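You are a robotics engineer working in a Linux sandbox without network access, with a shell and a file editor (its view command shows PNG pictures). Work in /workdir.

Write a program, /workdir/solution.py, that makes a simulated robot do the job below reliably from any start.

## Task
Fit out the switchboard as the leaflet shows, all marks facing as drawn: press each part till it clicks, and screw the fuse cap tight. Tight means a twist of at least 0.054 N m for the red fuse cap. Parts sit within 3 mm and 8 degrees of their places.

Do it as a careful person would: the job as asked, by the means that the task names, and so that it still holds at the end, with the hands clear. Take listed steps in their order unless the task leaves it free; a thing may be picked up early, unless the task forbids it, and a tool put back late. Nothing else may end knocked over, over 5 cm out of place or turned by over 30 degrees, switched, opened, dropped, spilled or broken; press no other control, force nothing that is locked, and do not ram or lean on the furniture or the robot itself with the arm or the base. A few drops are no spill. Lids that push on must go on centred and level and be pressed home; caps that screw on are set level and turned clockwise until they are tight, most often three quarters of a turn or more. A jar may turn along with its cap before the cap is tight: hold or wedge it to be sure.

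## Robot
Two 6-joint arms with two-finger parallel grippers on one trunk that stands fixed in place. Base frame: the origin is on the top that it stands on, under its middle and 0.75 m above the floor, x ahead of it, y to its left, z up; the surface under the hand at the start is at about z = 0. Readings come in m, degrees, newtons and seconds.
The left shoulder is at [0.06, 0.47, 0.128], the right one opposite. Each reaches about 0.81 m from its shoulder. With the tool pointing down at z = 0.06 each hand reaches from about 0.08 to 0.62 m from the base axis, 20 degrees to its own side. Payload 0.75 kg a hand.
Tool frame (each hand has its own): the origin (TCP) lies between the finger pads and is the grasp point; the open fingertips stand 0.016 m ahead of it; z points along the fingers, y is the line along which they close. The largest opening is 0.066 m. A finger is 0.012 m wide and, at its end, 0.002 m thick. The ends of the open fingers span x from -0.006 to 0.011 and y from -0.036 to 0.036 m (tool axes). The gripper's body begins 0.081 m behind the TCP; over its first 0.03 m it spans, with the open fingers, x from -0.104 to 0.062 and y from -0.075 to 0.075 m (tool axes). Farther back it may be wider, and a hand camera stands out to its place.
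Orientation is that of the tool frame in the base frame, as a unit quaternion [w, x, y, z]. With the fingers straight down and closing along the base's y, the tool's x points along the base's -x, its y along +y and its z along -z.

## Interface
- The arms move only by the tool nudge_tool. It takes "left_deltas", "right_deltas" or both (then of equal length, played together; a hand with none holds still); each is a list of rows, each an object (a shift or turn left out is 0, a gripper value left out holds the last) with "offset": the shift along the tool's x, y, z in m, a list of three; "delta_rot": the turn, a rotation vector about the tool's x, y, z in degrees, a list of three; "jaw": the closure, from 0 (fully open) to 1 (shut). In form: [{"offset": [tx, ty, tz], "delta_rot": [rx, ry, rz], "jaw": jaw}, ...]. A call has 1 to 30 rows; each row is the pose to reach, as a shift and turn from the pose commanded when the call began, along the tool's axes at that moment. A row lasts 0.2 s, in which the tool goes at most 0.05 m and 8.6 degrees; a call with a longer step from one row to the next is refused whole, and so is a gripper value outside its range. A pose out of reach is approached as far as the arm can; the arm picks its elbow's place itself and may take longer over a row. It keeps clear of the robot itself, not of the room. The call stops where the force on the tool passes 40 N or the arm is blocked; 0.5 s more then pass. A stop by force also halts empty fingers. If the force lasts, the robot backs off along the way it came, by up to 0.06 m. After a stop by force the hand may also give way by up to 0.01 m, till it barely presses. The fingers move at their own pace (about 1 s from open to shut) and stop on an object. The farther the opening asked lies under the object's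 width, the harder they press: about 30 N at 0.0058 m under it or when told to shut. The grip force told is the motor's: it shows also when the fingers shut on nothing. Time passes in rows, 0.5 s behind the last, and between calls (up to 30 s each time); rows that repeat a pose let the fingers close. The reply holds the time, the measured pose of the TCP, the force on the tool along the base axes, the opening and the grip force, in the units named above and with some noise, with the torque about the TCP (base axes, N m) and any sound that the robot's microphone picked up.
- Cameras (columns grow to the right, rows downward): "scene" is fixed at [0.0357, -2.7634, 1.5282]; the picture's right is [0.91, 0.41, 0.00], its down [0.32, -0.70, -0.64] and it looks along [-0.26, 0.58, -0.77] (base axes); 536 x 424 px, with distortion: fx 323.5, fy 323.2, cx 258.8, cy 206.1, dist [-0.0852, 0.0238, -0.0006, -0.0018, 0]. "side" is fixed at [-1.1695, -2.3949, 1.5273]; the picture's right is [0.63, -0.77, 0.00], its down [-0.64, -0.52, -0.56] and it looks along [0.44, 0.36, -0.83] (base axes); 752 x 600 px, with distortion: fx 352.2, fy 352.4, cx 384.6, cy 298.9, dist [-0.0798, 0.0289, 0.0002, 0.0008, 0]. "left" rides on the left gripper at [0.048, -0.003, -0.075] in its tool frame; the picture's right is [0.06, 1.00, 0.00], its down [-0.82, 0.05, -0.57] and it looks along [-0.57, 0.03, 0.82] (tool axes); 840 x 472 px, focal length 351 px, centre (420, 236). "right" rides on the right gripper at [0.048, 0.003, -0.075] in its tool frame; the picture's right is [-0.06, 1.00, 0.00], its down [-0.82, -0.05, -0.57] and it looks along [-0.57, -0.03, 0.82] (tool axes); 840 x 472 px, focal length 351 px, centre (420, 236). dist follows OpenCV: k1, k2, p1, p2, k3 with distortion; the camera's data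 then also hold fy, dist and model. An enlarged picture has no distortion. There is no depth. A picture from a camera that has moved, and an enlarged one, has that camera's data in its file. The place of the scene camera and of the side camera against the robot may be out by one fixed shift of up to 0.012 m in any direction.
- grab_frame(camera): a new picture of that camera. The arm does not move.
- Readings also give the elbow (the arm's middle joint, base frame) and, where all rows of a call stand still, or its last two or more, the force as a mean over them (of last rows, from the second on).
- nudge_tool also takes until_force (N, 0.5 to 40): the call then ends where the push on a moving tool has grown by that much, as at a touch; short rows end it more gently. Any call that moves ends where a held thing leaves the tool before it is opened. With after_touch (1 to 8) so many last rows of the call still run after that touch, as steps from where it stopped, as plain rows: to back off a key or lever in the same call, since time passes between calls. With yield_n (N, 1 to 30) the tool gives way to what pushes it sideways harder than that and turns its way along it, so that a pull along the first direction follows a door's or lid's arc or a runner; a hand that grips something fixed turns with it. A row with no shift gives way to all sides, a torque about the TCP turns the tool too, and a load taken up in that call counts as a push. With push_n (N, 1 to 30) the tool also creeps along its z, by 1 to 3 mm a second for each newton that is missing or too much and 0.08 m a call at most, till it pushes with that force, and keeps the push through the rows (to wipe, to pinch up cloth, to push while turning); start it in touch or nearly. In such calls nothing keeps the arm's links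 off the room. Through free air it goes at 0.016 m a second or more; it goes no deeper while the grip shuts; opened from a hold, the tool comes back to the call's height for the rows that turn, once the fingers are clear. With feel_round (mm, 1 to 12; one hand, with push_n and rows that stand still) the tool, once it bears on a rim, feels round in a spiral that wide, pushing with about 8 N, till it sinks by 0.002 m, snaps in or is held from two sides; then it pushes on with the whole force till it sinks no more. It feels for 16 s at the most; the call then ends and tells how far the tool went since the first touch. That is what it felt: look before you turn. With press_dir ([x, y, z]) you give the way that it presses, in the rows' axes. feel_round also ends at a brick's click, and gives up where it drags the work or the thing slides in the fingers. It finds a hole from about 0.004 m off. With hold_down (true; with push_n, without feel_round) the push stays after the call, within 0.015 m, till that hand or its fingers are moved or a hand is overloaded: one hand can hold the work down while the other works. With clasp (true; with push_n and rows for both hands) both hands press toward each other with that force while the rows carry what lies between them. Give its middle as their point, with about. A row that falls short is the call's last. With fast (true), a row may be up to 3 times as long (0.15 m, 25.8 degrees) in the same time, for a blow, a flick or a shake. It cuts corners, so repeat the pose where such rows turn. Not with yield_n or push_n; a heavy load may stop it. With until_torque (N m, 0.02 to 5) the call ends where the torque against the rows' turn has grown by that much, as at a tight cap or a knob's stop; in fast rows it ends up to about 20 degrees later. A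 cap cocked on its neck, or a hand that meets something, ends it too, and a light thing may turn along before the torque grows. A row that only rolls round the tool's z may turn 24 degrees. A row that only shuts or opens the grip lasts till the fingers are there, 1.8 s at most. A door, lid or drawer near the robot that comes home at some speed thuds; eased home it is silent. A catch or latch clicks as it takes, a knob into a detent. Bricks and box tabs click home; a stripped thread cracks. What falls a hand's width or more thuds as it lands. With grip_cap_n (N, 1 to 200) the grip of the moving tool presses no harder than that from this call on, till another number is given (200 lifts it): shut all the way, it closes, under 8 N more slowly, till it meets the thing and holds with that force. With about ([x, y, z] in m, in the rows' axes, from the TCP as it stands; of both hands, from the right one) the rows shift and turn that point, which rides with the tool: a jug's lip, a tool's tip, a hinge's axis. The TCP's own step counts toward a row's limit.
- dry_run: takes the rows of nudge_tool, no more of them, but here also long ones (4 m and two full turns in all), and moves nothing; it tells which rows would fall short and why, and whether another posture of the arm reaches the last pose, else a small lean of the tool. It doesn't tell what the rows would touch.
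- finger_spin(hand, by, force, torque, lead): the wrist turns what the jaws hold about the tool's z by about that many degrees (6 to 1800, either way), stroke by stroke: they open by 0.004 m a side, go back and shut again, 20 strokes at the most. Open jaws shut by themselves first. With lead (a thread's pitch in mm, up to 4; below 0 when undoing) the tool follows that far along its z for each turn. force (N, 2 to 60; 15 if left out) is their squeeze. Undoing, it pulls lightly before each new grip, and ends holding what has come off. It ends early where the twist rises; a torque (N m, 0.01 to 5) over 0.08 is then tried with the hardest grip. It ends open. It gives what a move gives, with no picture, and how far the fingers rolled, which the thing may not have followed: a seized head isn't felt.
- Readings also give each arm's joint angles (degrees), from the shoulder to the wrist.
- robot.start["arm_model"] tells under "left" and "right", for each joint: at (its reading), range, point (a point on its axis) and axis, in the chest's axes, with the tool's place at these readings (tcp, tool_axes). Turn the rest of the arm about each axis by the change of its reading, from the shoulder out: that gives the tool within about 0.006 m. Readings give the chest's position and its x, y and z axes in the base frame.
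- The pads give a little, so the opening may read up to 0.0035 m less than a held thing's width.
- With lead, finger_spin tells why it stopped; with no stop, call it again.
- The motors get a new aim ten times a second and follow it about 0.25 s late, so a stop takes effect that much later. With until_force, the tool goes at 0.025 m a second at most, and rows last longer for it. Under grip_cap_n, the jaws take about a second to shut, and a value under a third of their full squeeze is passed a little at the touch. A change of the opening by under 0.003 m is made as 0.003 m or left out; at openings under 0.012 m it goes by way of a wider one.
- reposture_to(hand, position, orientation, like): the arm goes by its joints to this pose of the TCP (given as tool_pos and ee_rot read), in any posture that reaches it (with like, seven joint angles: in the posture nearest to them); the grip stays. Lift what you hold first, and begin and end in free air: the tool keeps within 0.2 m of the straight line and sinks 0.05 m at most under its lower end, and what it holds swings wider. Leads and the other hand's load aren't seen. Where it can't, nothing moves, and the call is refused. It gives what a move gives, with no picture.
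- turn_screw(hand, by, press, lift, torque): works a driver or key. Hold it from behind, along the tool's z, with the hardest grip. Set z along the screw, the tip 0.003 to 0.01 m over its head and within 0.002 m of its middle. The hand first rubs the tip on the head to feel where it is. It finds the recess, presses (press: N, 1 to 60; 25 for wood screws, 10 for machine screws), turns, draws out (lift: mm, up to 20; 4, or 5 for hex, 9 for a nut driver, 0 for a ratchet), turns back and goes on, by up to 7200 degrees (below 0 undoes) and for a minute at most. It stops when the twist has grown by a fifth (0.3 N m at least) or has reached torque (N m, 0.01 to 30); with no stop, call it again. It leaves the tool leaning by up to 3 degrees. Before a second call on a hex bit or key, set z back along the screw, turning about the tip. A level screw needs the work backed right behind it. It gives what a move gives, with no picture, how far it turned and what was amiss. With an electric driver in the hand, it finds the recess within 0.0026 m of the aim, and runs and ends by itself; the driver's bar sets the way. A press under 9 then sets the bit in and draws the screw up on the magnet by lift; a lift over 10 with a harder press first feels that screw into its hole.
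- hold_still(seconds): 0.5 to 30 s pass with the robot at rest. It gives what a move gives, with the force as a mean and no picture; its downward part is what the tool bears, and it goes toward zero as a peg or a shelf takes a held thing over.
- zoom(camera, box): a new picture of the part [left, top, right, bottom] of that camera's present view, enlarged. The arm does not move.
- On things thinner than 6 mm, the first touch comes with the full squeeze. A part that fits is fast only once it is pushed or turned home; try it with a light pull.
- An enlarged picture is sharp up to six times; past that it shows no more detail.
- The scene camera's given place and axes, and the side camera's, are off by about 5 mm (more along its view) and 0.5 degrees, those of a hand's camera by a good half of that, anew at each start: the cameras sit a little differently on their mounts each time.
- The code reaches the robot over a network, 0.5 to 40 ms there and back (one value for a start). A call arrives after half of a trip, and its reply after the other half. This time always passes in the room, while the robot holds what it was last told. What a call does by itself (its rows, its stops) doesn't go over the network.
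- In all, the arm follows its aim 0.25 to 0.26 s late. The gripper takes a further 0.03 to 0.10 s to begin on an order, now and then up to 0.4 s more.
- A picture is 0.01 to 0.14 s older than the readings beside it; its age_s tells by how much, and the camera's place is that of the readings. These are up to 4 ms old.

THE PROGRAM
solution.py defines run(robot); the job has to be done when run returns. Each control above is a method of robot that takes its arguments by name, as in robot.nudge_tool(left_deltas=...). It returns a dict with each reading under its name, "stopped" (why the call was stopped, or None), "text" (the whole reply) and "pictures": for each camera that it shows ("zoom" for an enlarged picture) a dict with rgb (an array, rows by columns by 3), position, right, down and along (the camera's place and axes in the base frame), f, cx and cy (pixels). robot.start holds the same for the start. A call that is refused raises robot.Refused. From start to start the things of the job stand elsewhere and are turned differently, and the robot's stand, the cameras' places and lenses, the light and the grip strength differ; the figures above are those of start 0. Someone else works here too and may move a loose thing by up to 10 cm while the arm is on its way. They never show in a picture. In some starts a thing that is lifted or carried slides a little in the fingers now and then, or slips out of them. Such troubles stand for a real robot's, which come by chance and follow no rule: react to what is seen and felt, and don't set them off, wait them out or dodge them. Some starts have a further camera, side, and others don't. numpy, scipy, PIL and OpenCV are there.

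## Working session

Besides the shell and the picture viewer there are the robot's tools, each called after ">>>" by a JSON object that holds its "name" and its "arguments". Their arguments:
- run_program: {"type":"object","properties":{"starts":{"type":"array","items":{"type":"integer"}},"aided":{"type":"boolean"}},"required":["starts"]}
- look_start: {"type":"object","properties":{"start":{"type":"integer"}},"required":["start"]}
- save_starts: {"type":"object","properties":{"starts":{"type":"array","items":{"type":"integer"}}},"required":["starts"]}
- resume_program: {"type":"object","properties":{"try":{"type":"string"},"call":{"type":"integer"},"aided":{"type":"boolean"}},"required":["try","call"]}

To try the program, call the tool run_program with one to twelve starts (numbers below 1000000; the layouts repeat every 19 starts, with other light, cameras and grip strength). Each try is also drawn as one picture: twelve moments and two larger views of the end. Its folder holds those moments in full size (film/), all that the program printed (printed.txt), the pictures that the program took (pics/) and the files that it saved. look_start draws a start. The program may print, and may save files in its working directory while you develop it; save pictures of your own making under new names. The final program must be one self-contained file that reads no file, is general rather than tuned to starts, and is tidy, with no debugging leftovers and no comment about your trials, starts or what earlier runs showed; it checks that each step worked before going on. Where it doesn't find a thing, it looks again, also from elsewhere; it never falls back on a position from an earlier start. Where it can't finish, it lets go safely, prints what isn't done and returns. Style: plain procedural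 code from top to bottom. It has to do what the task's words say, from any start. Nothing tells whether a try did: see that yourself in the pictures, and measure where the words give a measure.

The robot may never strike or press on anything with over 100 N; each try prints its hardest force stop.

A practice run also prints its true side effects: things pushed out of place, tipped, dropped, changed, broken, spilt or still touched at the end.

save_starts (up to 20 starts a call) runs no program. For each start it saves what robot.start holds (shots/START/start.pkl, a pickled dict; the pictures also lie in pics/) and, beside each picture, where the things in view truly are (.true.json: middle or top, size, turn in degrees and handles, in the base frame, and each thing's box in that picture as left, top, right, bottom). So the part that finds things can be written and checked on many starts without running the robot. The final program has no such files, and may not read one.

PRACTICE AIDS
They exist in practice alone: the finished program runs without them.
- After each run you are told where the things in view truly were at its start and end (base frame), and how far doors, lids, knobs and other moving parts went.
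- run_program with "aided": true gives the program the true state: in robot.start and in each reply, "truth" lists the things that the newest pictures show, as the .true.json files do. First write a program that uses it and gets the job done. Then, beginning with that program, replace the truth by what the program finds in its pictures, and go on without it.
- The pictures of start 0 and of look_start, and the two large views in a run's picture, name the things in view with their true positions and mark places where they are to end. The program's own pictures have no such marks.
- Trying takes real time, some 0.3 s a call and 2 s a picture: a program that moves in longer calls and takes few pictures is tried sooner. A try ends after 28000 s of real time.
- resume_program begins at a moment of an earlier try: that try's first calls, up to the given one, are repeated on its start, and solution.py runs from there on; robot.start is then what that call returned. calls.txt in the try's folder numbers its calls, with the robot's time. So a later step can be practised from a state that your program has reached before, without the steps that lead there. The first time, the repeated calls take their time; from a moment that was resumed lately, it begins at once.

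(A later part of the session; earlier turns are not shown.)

```bash
cd /workdir && ls -la . src dev && wc -l src/*
```

```text
.:
total 140
drwxr-xr-x 10 agent agent  4096 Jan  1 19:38 .
drwxr-xr-x 22 root  root   4096 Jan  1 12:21 ..
drwxr-xr-x  2 agent agent  4096 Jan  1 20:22 dev
-rw-r--r--  1 agent agent   741 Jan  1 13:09 lsthings.py
-rwxr-xr-x  1 agent agent   402 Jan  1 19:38 mk.sh
drwxr-xr-x  2 agent agent  4096 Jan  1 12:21 pics
drwxr-xr-x 41 agent agent  4096 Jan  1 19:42 runs
drwxr-xr-x 33 agent agent  4096 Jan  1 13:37 shots
-rw-r--r--  1 agent agent 79446 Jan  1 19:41 solution.py
drwxr-xr-x  2 agent agent  4096 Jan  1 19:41 src
drwxr-xr-x  2 agent agent  4096 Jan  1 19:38 src_old
drwxr-xr-x  3 agent agent  4096 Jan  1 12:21 start0
-rw-r--r--  1 agent agent   624 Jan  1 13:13 tile.py
drwxr-xr-x  2 agent agent  4096 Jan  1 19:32 v

dev:
total 2096
drwxr-xr-x  2 agent agent   4096 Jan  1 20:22 .
drwxr-xr-x 10 agent agent   4096 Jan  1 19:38 ..
-rw-r--r--  1 agent agent   4372 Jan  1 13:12 base0.py
-rw-r--r--  1 agent agent 123356 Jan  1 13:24 cal0.pkl
-rw-r--r--  1 agent agent   7802 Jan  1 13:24 caseT.pkl
-rw-r--r--  1 agent agent 937950 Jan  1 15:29 colours.pkl
-rw-r--r--  1 agent agent    954 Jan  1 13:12 e1.py
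-rw-r--r--  1 agent agent   1554 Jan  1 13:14 e2.py
-rw-r--r--  1 agent agent   1698 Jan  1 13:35 e3.py
-rw-r--r--  1 agent agent   1344 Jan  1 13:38 e4.py
-rw-r--r--  1 agent agent   1387 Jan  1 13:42 e5.py
-rw-r--r--  1 agent agent    682 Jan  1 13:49 e6.py
-rw-r--r--  1 agent agent   1250 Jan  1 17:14 hist.py
-rw-r--r--  1 agent agent   1070 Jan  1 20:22 ins.py
-rw-r--r--  1 agent agent   3348 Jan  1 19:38 lab.py
-rw-r--r--  1 agent agent   2451 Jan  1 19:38 log.py
-rw-r--r--  1 agent agent 396608 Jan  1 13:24 mask_left.npy
-rw-r--r--  1 agent agent 396608 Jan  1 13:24 mask_right.npy
-rw-r--r--  1 agent agent    476 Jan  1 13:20 off.py
-rw-r--r--  1 agent agent    949 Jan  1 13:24 pfit.py
-rw-r--r--  1 agent agent    220 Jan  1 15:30 r15.sh
-rw-r--r--  1 agent agent  45997 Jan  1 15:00 res12.pkl
-rw-r--r--  1 agent agent   1641 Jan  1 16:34 show.py
-rw-r--r--  1 agent agent   1031 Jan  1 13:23 t1.py
-rw-r--r--  1 agent agent    656 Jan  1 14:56 t10.py
-rw-r--r--  1 agent agent    589 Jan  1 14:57 t11.py
-rw-r--r--  1 agent agent   1870 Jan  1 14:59 t12.py
-rw-r--r--  1 agent agent   1302 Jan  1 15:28 t13.py
-rw-r--r--  1 agent agent   2335 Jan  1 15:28 t14.py
-rw-r--r--  1 agent agent   1540 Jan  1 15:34 t15.py
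-rw-r--r--  1 agent agent   1149 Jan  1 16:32 t16.py
-rw-r--r--  1 agent agent    792 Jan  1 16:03 t17.py
-rw-r--r--  1 agent agent    436 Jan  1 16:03 t18.py
-rw-r--r--  1 agent agent   1377 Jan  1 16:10 t19.py
-rw-r--r--  1 agent agent   1859 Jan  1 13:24 t2.py
-rw-r--r--  1 agent agent   1774 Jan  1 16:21 t20.py
-rw-r--r--  1 agent agent    958 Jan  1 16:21 t21.py
-rw-r--r--  1 agent agent    916 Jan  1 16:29 t22.py
-rw-r--r--  1 agent agent    642 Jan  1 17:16 t23.py
-rw-r--r--  1 agent agent    431 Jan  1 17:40 t24.py
-rw-r--r--  1 agent agent   1359 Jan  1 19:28 t25.py
-rw-r--r--  1 agent agent   1026 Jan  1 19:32 t26.py
-rw-r--r--  1 agent agent   1753 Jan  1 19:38 t27.py
-rw-r--r--  1 agent agent    404 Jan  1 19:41 t28.py
-rw-r--r--  1 agent agent   2240 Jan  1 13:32 t3.py
-rw-r--r--  1 agent agent   1723 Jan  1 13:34 t4.py
-rw-r--r--  1 agent agent   1431 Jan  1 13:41 t5.py
-rw-r--r--  1 agent agent    489 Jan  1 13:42 t6.py
-rw-r--r--  1 agent agent    544 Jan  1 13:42 t7.py
-rw-r--r--  1 agent agent    836 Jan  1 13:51 t8.py
-rw-r--r--  1 agent agent    953 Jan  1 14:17 t9.py
-rw-r--r--  1 agent agent   7240 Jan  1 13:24 vis0.py
-rw-r--r--  1 agent agent    555 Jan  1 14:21 x1.py
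-rw-r--r--  1 agent agent   2750 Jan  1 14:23 x2.py
-rw-r--r--  1 agent agent   1316 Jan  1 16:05 x3.py
-rw-r--r--  1 agent agent    937 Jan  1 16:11 x4.py
-rw-r--r--  1 agent agent    606 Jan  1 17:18 x5.py
-rw-r--r--  1 agent agent   4855 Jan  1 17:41 x6.py
-rw-r--r--  1 agent agent   1559 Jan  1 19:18 x7.py

src:
total 96
drwxr-xr-x  2 agent agent  4096 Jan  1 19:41 .
drwxr-xr-x 10 agent agent  4096 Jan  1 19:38 ..
-rw-r--r--  1 agent agent  2117 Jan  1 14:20 1_geometry.py
-rw-r--r--  1 agent agent  6152 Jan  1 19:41 2_shapes.py
-rw-r--r--  1 agent agent  7132 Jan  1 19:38 3_arms.py
-rw-r--r--  1 agent agent 10098 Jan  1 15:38 4_vision.py
-rw-r--r--  1 agent agent 10553 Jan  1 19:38 5_motion.py
-rw-r--r--  1 agent agent 16193 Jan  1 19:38 6_finding.py
-rw-r--r--  1 agent agent  8052 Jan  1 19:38 7_handling.py
-rw-r--r--  1 agent agent 16698 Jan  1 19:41 8_job.py
   76 src/1_geometry.py
  104 src/2_shapes.py
  160 src/3_arms.py
  193 src/4_vision.py
  234 src/5_motion.py
  337 src/6_finding.py
  142 src/7_handling.py
  406 src/8_job.py
 1652 total
```

```bash
cd /workdir && cat src/1* src/2* src/3*
```

```text
"""Fits out the switchboard: modules, cover, fuse link, fuse cap and knob.

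Lengths are in mm and angles in degrees. Poses are 4 x 4 matrices in the job frame: its origin
is on the table under the middle of the case, x points away from the robot, y to its left, z up.
Each arm is calibrated against the case, and every part is measured in the hand cameras.
"""
from types import SimpleNamespace as Record

import cv2
import numpy as np
from scipy.optimize import least_squares
from scipy.spatial.transform import Rotation

X, Y, Z = 0, 1, 2
UP = np.array([0.0, 0.0, 1.0])
job = Record()


# ---------------------------------------------------------------- geometry

def rot(axis, angle):
    """Turn about a coordinate axis; angle may be an array."""
    a = np.radians(angle)
    i, j = (axis + 1) % 3, (axis + 2) % 3
    T = np.tile(np.eye(4), np.shape(a) + (1, 1))
    T[..., i, i] = T[..., j, j] = np.cos(a)
    T[..., j, i] = np.sin(a)
    T[..., i, j] = -np.sin(a)
    return T


def shift(x=0.0, y=0.0, z=0.0):
    p = np.stack(np.broadcast_arrays(x, y, z), -1)
    T = np.tile(np.eye(4), p.shape[:-1] + (1, 1))
    T[..., :3, 3] = p
    return T


def inverse(T):
    return np.linalg.inv(T)


def apply(T, points):
    return points @ np.swapaxes(T[..., :3, :3], -1, -2) + T[..., None, :3, 3]


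def unit(v):
    return v / (length(v)[..., None] + 1e-12)


def length(v):
    return np.linalg.norm(v, axis=-1)


def angle_between(a, b):
    return np.degrees(np.arccos(np.clip((unit(a) * unit(b)).sum(-1), -1, 1)))


def moved(T, step):
    """T shifted by step[:3] and turned about its own origin by the rotation vector step[3:]."""
    T = T.copy()
    T[:3, :3] = Rotation.from_rotvec(np.radians(step[3:])).as_matrix() @ T[:3, :3]
    T[:3, 3] += step[:3]
    return T


def difference(A, B):
    """The step that leads from B to A."""
    turn = Rotation.from_matrix(A[..., :3, :3] @ np.swapaxes(B[..., :3, :3], -1, -2))
    return np.concatenate([A[..., :3, 3] - B[..., :3, 3], np.degrees(turn.as_rotvec())], -1)


def grid(*ranges):
    return [g.ravel() for g in np.meshgrid(*ranges, indexing="ij")]


# ---------------------------------------------------------------- shapes of the things

PAINTS = {  # a stretch in (log R/G, log G/B), its width, and the range of brightness
    "white": ((-0.04, -0.04), (0.1, 0.17), 0.05, 95, 255), "grey": ((-0.04, -0.04), (0.1, 0.17), 0.05, 70, 205),
    "dark": ((-0.03, -0.04), (0.1, 0.18), 0.06, 0, 110), "black": ((-0.03, -0.04), (0.1, 0.2), 0.06, 0, 75),
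    "table": ((-0.07, -0.05), (0.04, 0.09), 0.04, 70, 160), "wood": ((0.12, 0.26), (0.23, 0.42), 0.04, 30, 230),
    "brass": ((0.13, 0.55), (0.27, 0.92), 0.08, 0, 255), "gold": ((0.0, 0.06), (0.1, 0.4), 0.04, 100, 255),
    "orange": ((0.42, 0.33), (0.8, 0.85), 0.09, 0, 255), "red": ((0.45, 0.02), (1.15, 0.32), 0.14, 0, 255),
    "metal": ((-0.04, -0.04), (0.2, 0.35), 0.06, 40, 255),
    "green": ((-0.25, 0.25), (-0.7, 0.45), 0.1, 0, 255), "blue": ((-0.06, -0.25), (-0.5, -0.6), 0.08, 0, 255)}


def prism(outline, z0, z1, paint, pose=np.eye(4), fillet=0.0, smooth=False):
    return Record(outline=np.array(outline, float), z0=z0, z1=z1, paint=paint, pose=pose,
                  fillet=fillet, smooth=smooth)


def block(sx, sy, z0, z1, paint, at=(0, 0), **options):
    corners = np.array([[-1, -1], [1, -1], [1, 1], [-1, 1]])
    return prism(corners * [sx / 2, sy / 2] + at, z0, z1, paint, **options)


def disc(diameter, z0, z1, paint, at=(0, 0), **options):
    a = np.arange(20) * np.pi / 10
    return prism(np.c_[np.cos(a), np.sin(a)] * diameter / 2 + at, z0, z1, paint, smooth=True, **options)


def make_shape(solids, spacing=1.5):
    """Bounding planes of convex solids, and points along their edges with the normals on both sides."""
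    rows = []
    for s in solids:
        V = np.c_[s.outline, np.zeros(len(s.outline))]
        N = unit(np.cross(np.roll(V, -1, 0) - V, UP))
        R, low, high = s.pose[:3, :3], s.z0 * UP, s.z1 * UP
        normals = np.vstack([N, UP, -UP]) @ R.T
        s.hull = np.c_[normals, np.r_[(N * V).sum(1), s.z1, -s.z0] + normals @ s.pose[:3, 3]]
        s.corners = apply(s.pose, np.vstack([V + low, V + high]))
        s.level = s.corners[:, 2].max()
        for i, (a, b) in enumerate(zip(V, np.roll(V, -1, 0))):
            edges = [(a + high, b + high, N[i], UP, False)]
            if s.z1 - s.z0 > 0.6:
                edges += [(a + low, b + low, N[i], -UP, False), (a + low, a + high, N[i - 1], N[i], s.smooth)]
            for p, q, n1, n2, smooth in edges:
                count = max(1, round(length(q - p) / spacing))
                for point in apply(s.pose, p + np.outer(np.arange(count) + 0.5, q - p) / count):
                    rows.append(np.r_[point, R @ unit(q - p), R @ n1, R @ n2, smooth, 0 if smooth else s.fillet])
    rows, corners = np.array(rows), np.vstack([s.corners for s in solids])
    return Record(points=rows[:, :3], along=rows[:, 3:6], normal1=rows[:, 6:9], normal2=rows[:, 9:12],
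                  smooth=rows[:, 12] > 0, fillet=rows[:, 13], solids=solids, corners=corners,
                  middle=(corners.min(0) + corners.max(0)) / 2)


CASE_TOP, BOARD_TOP = 56.0, 12.0
CASE = shift(z=CASE_TOP)
SLOT_Y = [79.1 - 22.6 * i for i in range(6)] + [-67.8]
ROW_X = 39.0
CASE_SHAPE = make_shape(
    [block(160, 236, -0.5, 0, "grey")]
    + [block(36.6, 19.6 if y > -60 else 42.2, 0, 0.1, "dark", (x, y)) for x in (-ROW_X, ROW_X) for y in SLOT_Y]
    + [disc(8, 0, 0.3, "white", (0, y)) for y in (-106, 106)], spacing=5)


def housing(width, paint):
    """A module: face slab above z = 0, body and foot below; its mark is toward +x."""
    return [block(45, width, 0, 12, paint, fillet=0.5), block(36, width - 2.6, -16, 0, "dark", fillet=0.4),
            block(33, width - 5.6, -18, -16, "dark", fillet=0.3)]


def rocker(paint, mark):
    tilt = shift(z=14.2) @ rot(Y, -4)
    return [block(35, 17, -3.5, 0, paint, pose=tilt, fillet=0.9), block(4, 11, 0, 0.2, mark, (12, 0), pose=tilt)]


def make_kind(family, solids, symmetry=1):
    """Symmetry counts the turns about z that leave the part the same; 0 stands for any turn."""
    return Record(family=family, shape=make_shape(solids, 6 if family == "cover" else 1.5), symmetry=symmetry)


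NARROW, WIDE = 21.6, 44.2
KINDS = {
    "white switch": make_kind("narrow", housing(NARROW, "white") + rocker("white", "red")),
    "red switch": make_kind("narrow", housing(NARROW, "white") + rocker("red", "white")),
    "lamp": make_kind("narrow", housing(NARROW, "white") + [block(26, 13, 12, 13.5, "orange", fillet=0.7)], 2),
    "bell push": make_kind("narrow", housing(NARROW, "white") + [block(35, 17, 12, 14, "green", fillet=0.9)], 2),
    "blank": make_kind("narrow", housing(NARROW, "grey"), 2),
    "charging port": make_kind("narrow", housing(NARROW, "blue")
                               + [block(5, 13, 12, 12.2, "dark", (x, 0)) for x in (-9, 9)], 2),
    "fuse holder": make_kind("narrow", housing(NARROW, "black") + [disc(12.4, 12, 19, "brass")], 2),
    "outlet": make_kind("wide", housing(WIDE, "white") + [
        disc(d, 12, 12.2, "dark", at) for d, at in ((8.4, (11.4, 0)), (6, (-9.7, 9.5)), (6, (-9.7, -9.5)))]),
    "regulator": make_kind("wide", housing(WIDE, "white") + [disc(6, 12, 21, "grey", fillet=1)] + [
        disc(2.2 + 0.6 * i, 12, 12.2, "blue", 18.5 * rot(Z, 120 - 60 * i)[:2, 0]) for i in range(5)]),
    "knob": make_kind("knob", [disc(28, 0, 16, "blue", fillet=0.8), block(11, 3.2, 16, 16.2, "white", (7, 0)),
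                               disc(6.5, -0.1, 0, "black")]),
    "fuse cap": make_kind("cap", [disc(19.5, 0, 24, "red", fillet=0.6)], 0),
    "fuse link": make_kind("link", [disc(6, -16, -10, "metal", fillet=0.2), disc(5.8, -10, 10, "white"),
                                    disc(6, 10, 16, "metal", fillet=0.2)], 0),
    "link in its stand": make_kind("stand", [disc(17, -16, -4, "wood", fillet=0.4), disc(7.6, -4, -3.9, "black"),
                                             disc(5.8, -4, 10, "white"), disc(6, 10, 16, "metal", fillet=0.2)], 0),
    "cover": make_kind("cover", [block(x, y, 0, 8, "gold", at, fillet=0.4) for x, y, at in (
        (32, 182, (0, 0)), (18, 182, (71, 0)), (18, 182, (-71, 0)), (160, 27, (0, 104.5)), (160, 27, (0, -104.5)))], 2),
}


# ---------------------------------------------------------------- arms

UPPER_ARM, FOREARM, HAND, ELBOW_BEND = 305.94, 300.0, 199.6, 11.31
JOINT_LOW = np.array([-150, -80, 16, -160, 14, -168])
JOINT_HIGH = np.array([150, 66, 165, 160, 116, 168])
FRICTION = np.array([0.2, 0.55, 0.45, 0.1, 0.15, 0.2])
OPEN = 66.0
GRIP_POINT = shift(3, 0, 12)
DOWN = rot(Y, 180)


def make_arm(name, side):
    picture = job.robot.start["pictures"][name]
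    camera = np.eye(4)
    camera[:3] = np.c_[picture["right"], picture["down"], picture["along"], np.multiply(picture["position"], 1000)]
    arm = Record(name=name, side=side, shoulder=np.array([60, 470 * side, 128.0]), sights=[], held=None,
                 focal=picture["f"], centre=np.array([picture["cx"], picture["cy"]]) - 0.5,
                 size=np.array(picture["rgb"].shape[1::-1]), command=None)
    read_arm(arm, job.robot.start)
    arm.nominal_mount = inverse(arm.reading) @ camera
    set_calibration(arm, np.zeros(17))
    return arm


def set_calibration(arm, p):
    """Joint offsets, the place of the robot's base in the job frame, and the camera's seat."""
    arm.calibration, arm.offset = p, p[:6]
    arm.base = moved(shift(-334, -35), np.r_[p[6:11], 0])
    arm.mount = moved(arm.nominal_mount, p[11:])


def links(arm, q):
    """Frames of upper arm, forearm, wrist and tool in the robot's base frame."""
    q = np.moveaxis(q, -1, 0)
    upper = shift(*arm.shoulder) @ rot(Z, q[0]) @ rot(Y, q[1] + ELBOW_BEND)
    fore = upper @ shift(z=UPPER_ARM) @ rot(Y, q[2] - ELBOW_BEND)
    wrist = fore @ shift(z=FOREARM) @ rot(Z, q[3]) @ rot(Y, q[4])
    return upper, fore, wrist, wrist @ rot(Z, q[5]) @ shift(z=HAND)


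def solve_links(arm, T):
    """Joint angles, elbow up, for a tool pose in the robot's base frame; NaN where out of reach."""
    w = T[..., :3, 3] - HAND * T[..., :3, 2] - arm.shoulder
    d = length(w)
    slope = np.degrees(np.arctan2(length(w[..., :2]), w[..., 2]))
    with np.errstate(invalid="ignore"):
        upper = slope - np.degrees(np.arccos((UPPER_ARM ** 2 + d * d - FOREARM ** 2) / (2 * UPPER_ARM * d)))
        fore = slope + np.degrees(np.arccos((FOREARM ** 2 + d * d - UPPER_ARM ** 2) / (2 * FOREARM * d)))
    heading = np.degrees(np.arctan2(w[..., 1], w[..., 0]))
    M = rot(Y, -fore) @ rot(Z, -heading) @ T
    wrist = np.degrees([np.arctan2(M[..., 1, 2], M[..., 0, 2]), np.arccos(np.clip(M[..., 2, 2], -1, 1)),
                        np.arctan2(M[..., 2, 1], -M[..., 2, 0])])
    return np.stack([heading, upper - ELBOW_BEND, fore - upper + ELBOW_BEND, *wrist], -1)


def tool_pose(arm, q=None):
    return arm.base @ links(arm, (arm.q if q is None else q) + arm.offset)[3]


def joints_for(arm, T):
    return solve_links(arm, inverse(arm.base) @ T) - arm.offset


def in_range(q):
    return ((q > JOINT_LOW) & (q < JOINT_HIGH)).all(-1)


def sag(arm, q):
    """How far the soft joints give way under the arm's own weight."""
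    upper, fore, wrist, tool = links(arm, q + arm.offset)
    hand = apply(tool, np.array([[-10.0, 0, -125]]))[..., 0, :]

    def lever(frame, axis, point):
        return (np.cross(point - frame[..., :3, 3], -UP * 0.00981 * 0.75) * axis).sum(-1)

    elbow, centre = fore[..., :3, 3], wrist[..., :3, 3]
    across = upper[..., :3, 1]
    torque = [0 * q[..., 0],
              lever(upper, across, hand) + lever(upper, across, 0.4 * elbow + 0.6 * centre)
              + 0.7 * lever(upper, across, elbow),
              lever(fore, across, hand) + 0.6 * lever(fore, across, centre),
              lever(wrist, fore[..., :3, 2], hand), lever(wrist, wrist[..., :3, 1], hand), 0 * q[..., 0]]
    return np.stack(torque, -1) * [0, 0.15, 0.15, 0.8, 0.45, 0]


def read_arm(arm, reply):
    w, x, y, z = reply[arm.name + "_ee_rot"]
    arm.reading = shift(*np.multiply(reply[arm.name + "_tool_pos"], 1000))
    arm.reading[:3, :3] = Rotation.from_quat([x, y, z, w]).as_matrix()
    arm.q = solve_links(arm, arm.reading)
    arm.width = reply[arm.name + "_gripper_width"] * 1000
    arm.force, arm.joints = np.array(reply[arm.name + "_ft_force"]), list(reply[arm.name + "_joint angles"])


def act(control, **arguments):
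    """Runs a control and takes in what it reports. Tells whether it ran to its end."""
    try:
        reply = getattr(job.robot, control)(**arguments)
    except job.robot.Refused as refusal:
        job.stop = str(refusal)
        note("   !! refused", job.stop)
        return False
    log_reply(control, arguments, reply)
    for arm in job.arms:
        read_arm(arm, reply)
    job.clicks += any(sound in str(reply.get("heard")) for sound in ("snap", "click"))
    job.stop = reply["stopped"] or ""
    return not job.stop


def nudge(arm, steps, width=None, **options):
    """Plays steps in the tool's axes, each from the pose commanded before, as rows."""
    jaw = {} if width is None else {"jaw": float(np.clip(1 - width / OPEN, 0, 1))}
    rows = [{"offset": (d[:3] / 1000).tolist(), "delta_rot": d[3:].tolist(), **jaw}
            for d in difference(np.array(steps), np.eye(4))]
    return act("nudge_tool", **{arm.name + "_deltas": rows}, **options)


def anchor(arm):
    """Commands the present pose absolutely, so that the relative rows start from a known one."""
    command = links(arm, arm.q - sag(arm, arm.q))[3]
    x, y, z, w = Rotation.from_matrix(command[:3, :3]).as_quat().tolist()
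    done = act("reposture_to", hand=arm.name, position=(command[:3, 3] / 1000).tolist(), orientation=[w, x, y, z],
               like=arm.joints)
    arm.command = command if done else arm.reading


def send(arm, aims, width=None, **options):
    """Plays joint aims as rows. Tells whether all of them ran."""
    if arm.command is None:
        anchor(arm)
    commands = [arm.command]
    for T in links(arm, aims)[3]:
        step = difference(T, commands[-1])
        count = int(max(length(step[:3]) / 49, length(step[3:]) / 8.4)) + 1
        commands += [moved(commands[-1], step * (k + 1) / count) for k in range(count)]
    for i in range(1, len(commands), 30):
        chunk = np.array(commands[i:i + 30])
        if not nudge(arm, inverse(arm.command) @ chunk, width, **options):
            arm.command = None
            return False
        arm.command = chunk[-1]
    return True


def follow(arm, path, speed=200.0, width=None, **options):
    """Runs along a dense path of joint angles, easing in and out, against sag and friction."""
    tools = links(arm, path)[3]
    steps = difference(tools[1:], tools[:-1])
    cost = np.maximum(length(steps[:, :3]) / (0.2 * speed), length(steps[:, 3:]) / 7.2)
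    clock = np.r_[0, np.cumsum(np.maximum(cost, abs(np.diff(path, axis=0)).max(1) / 10) + 1e-9)]
    count = int(clock[-1]) + 3
    pace = np.minimum(1, np.minimum(np.arange(count) + 1, np.arange(count, 0, -1) - 0.4) / 2)
    ticks = np.r_[0, np.cumsum(pace)] / pace.sum() * clock[-1]
    q = np.column_stack([np.interp(ticks, clock, joint) for joint in path.T])
    drag = FRICTION * np.tanh(np.diff(q, axis=0) / 0.03)
    aims = q[1:] - sag(arm, q[1:])
    return send(arm, np.vstack([aims + drag, aims[-1] + drag[-1], aims[-1]]), width, **options)
```

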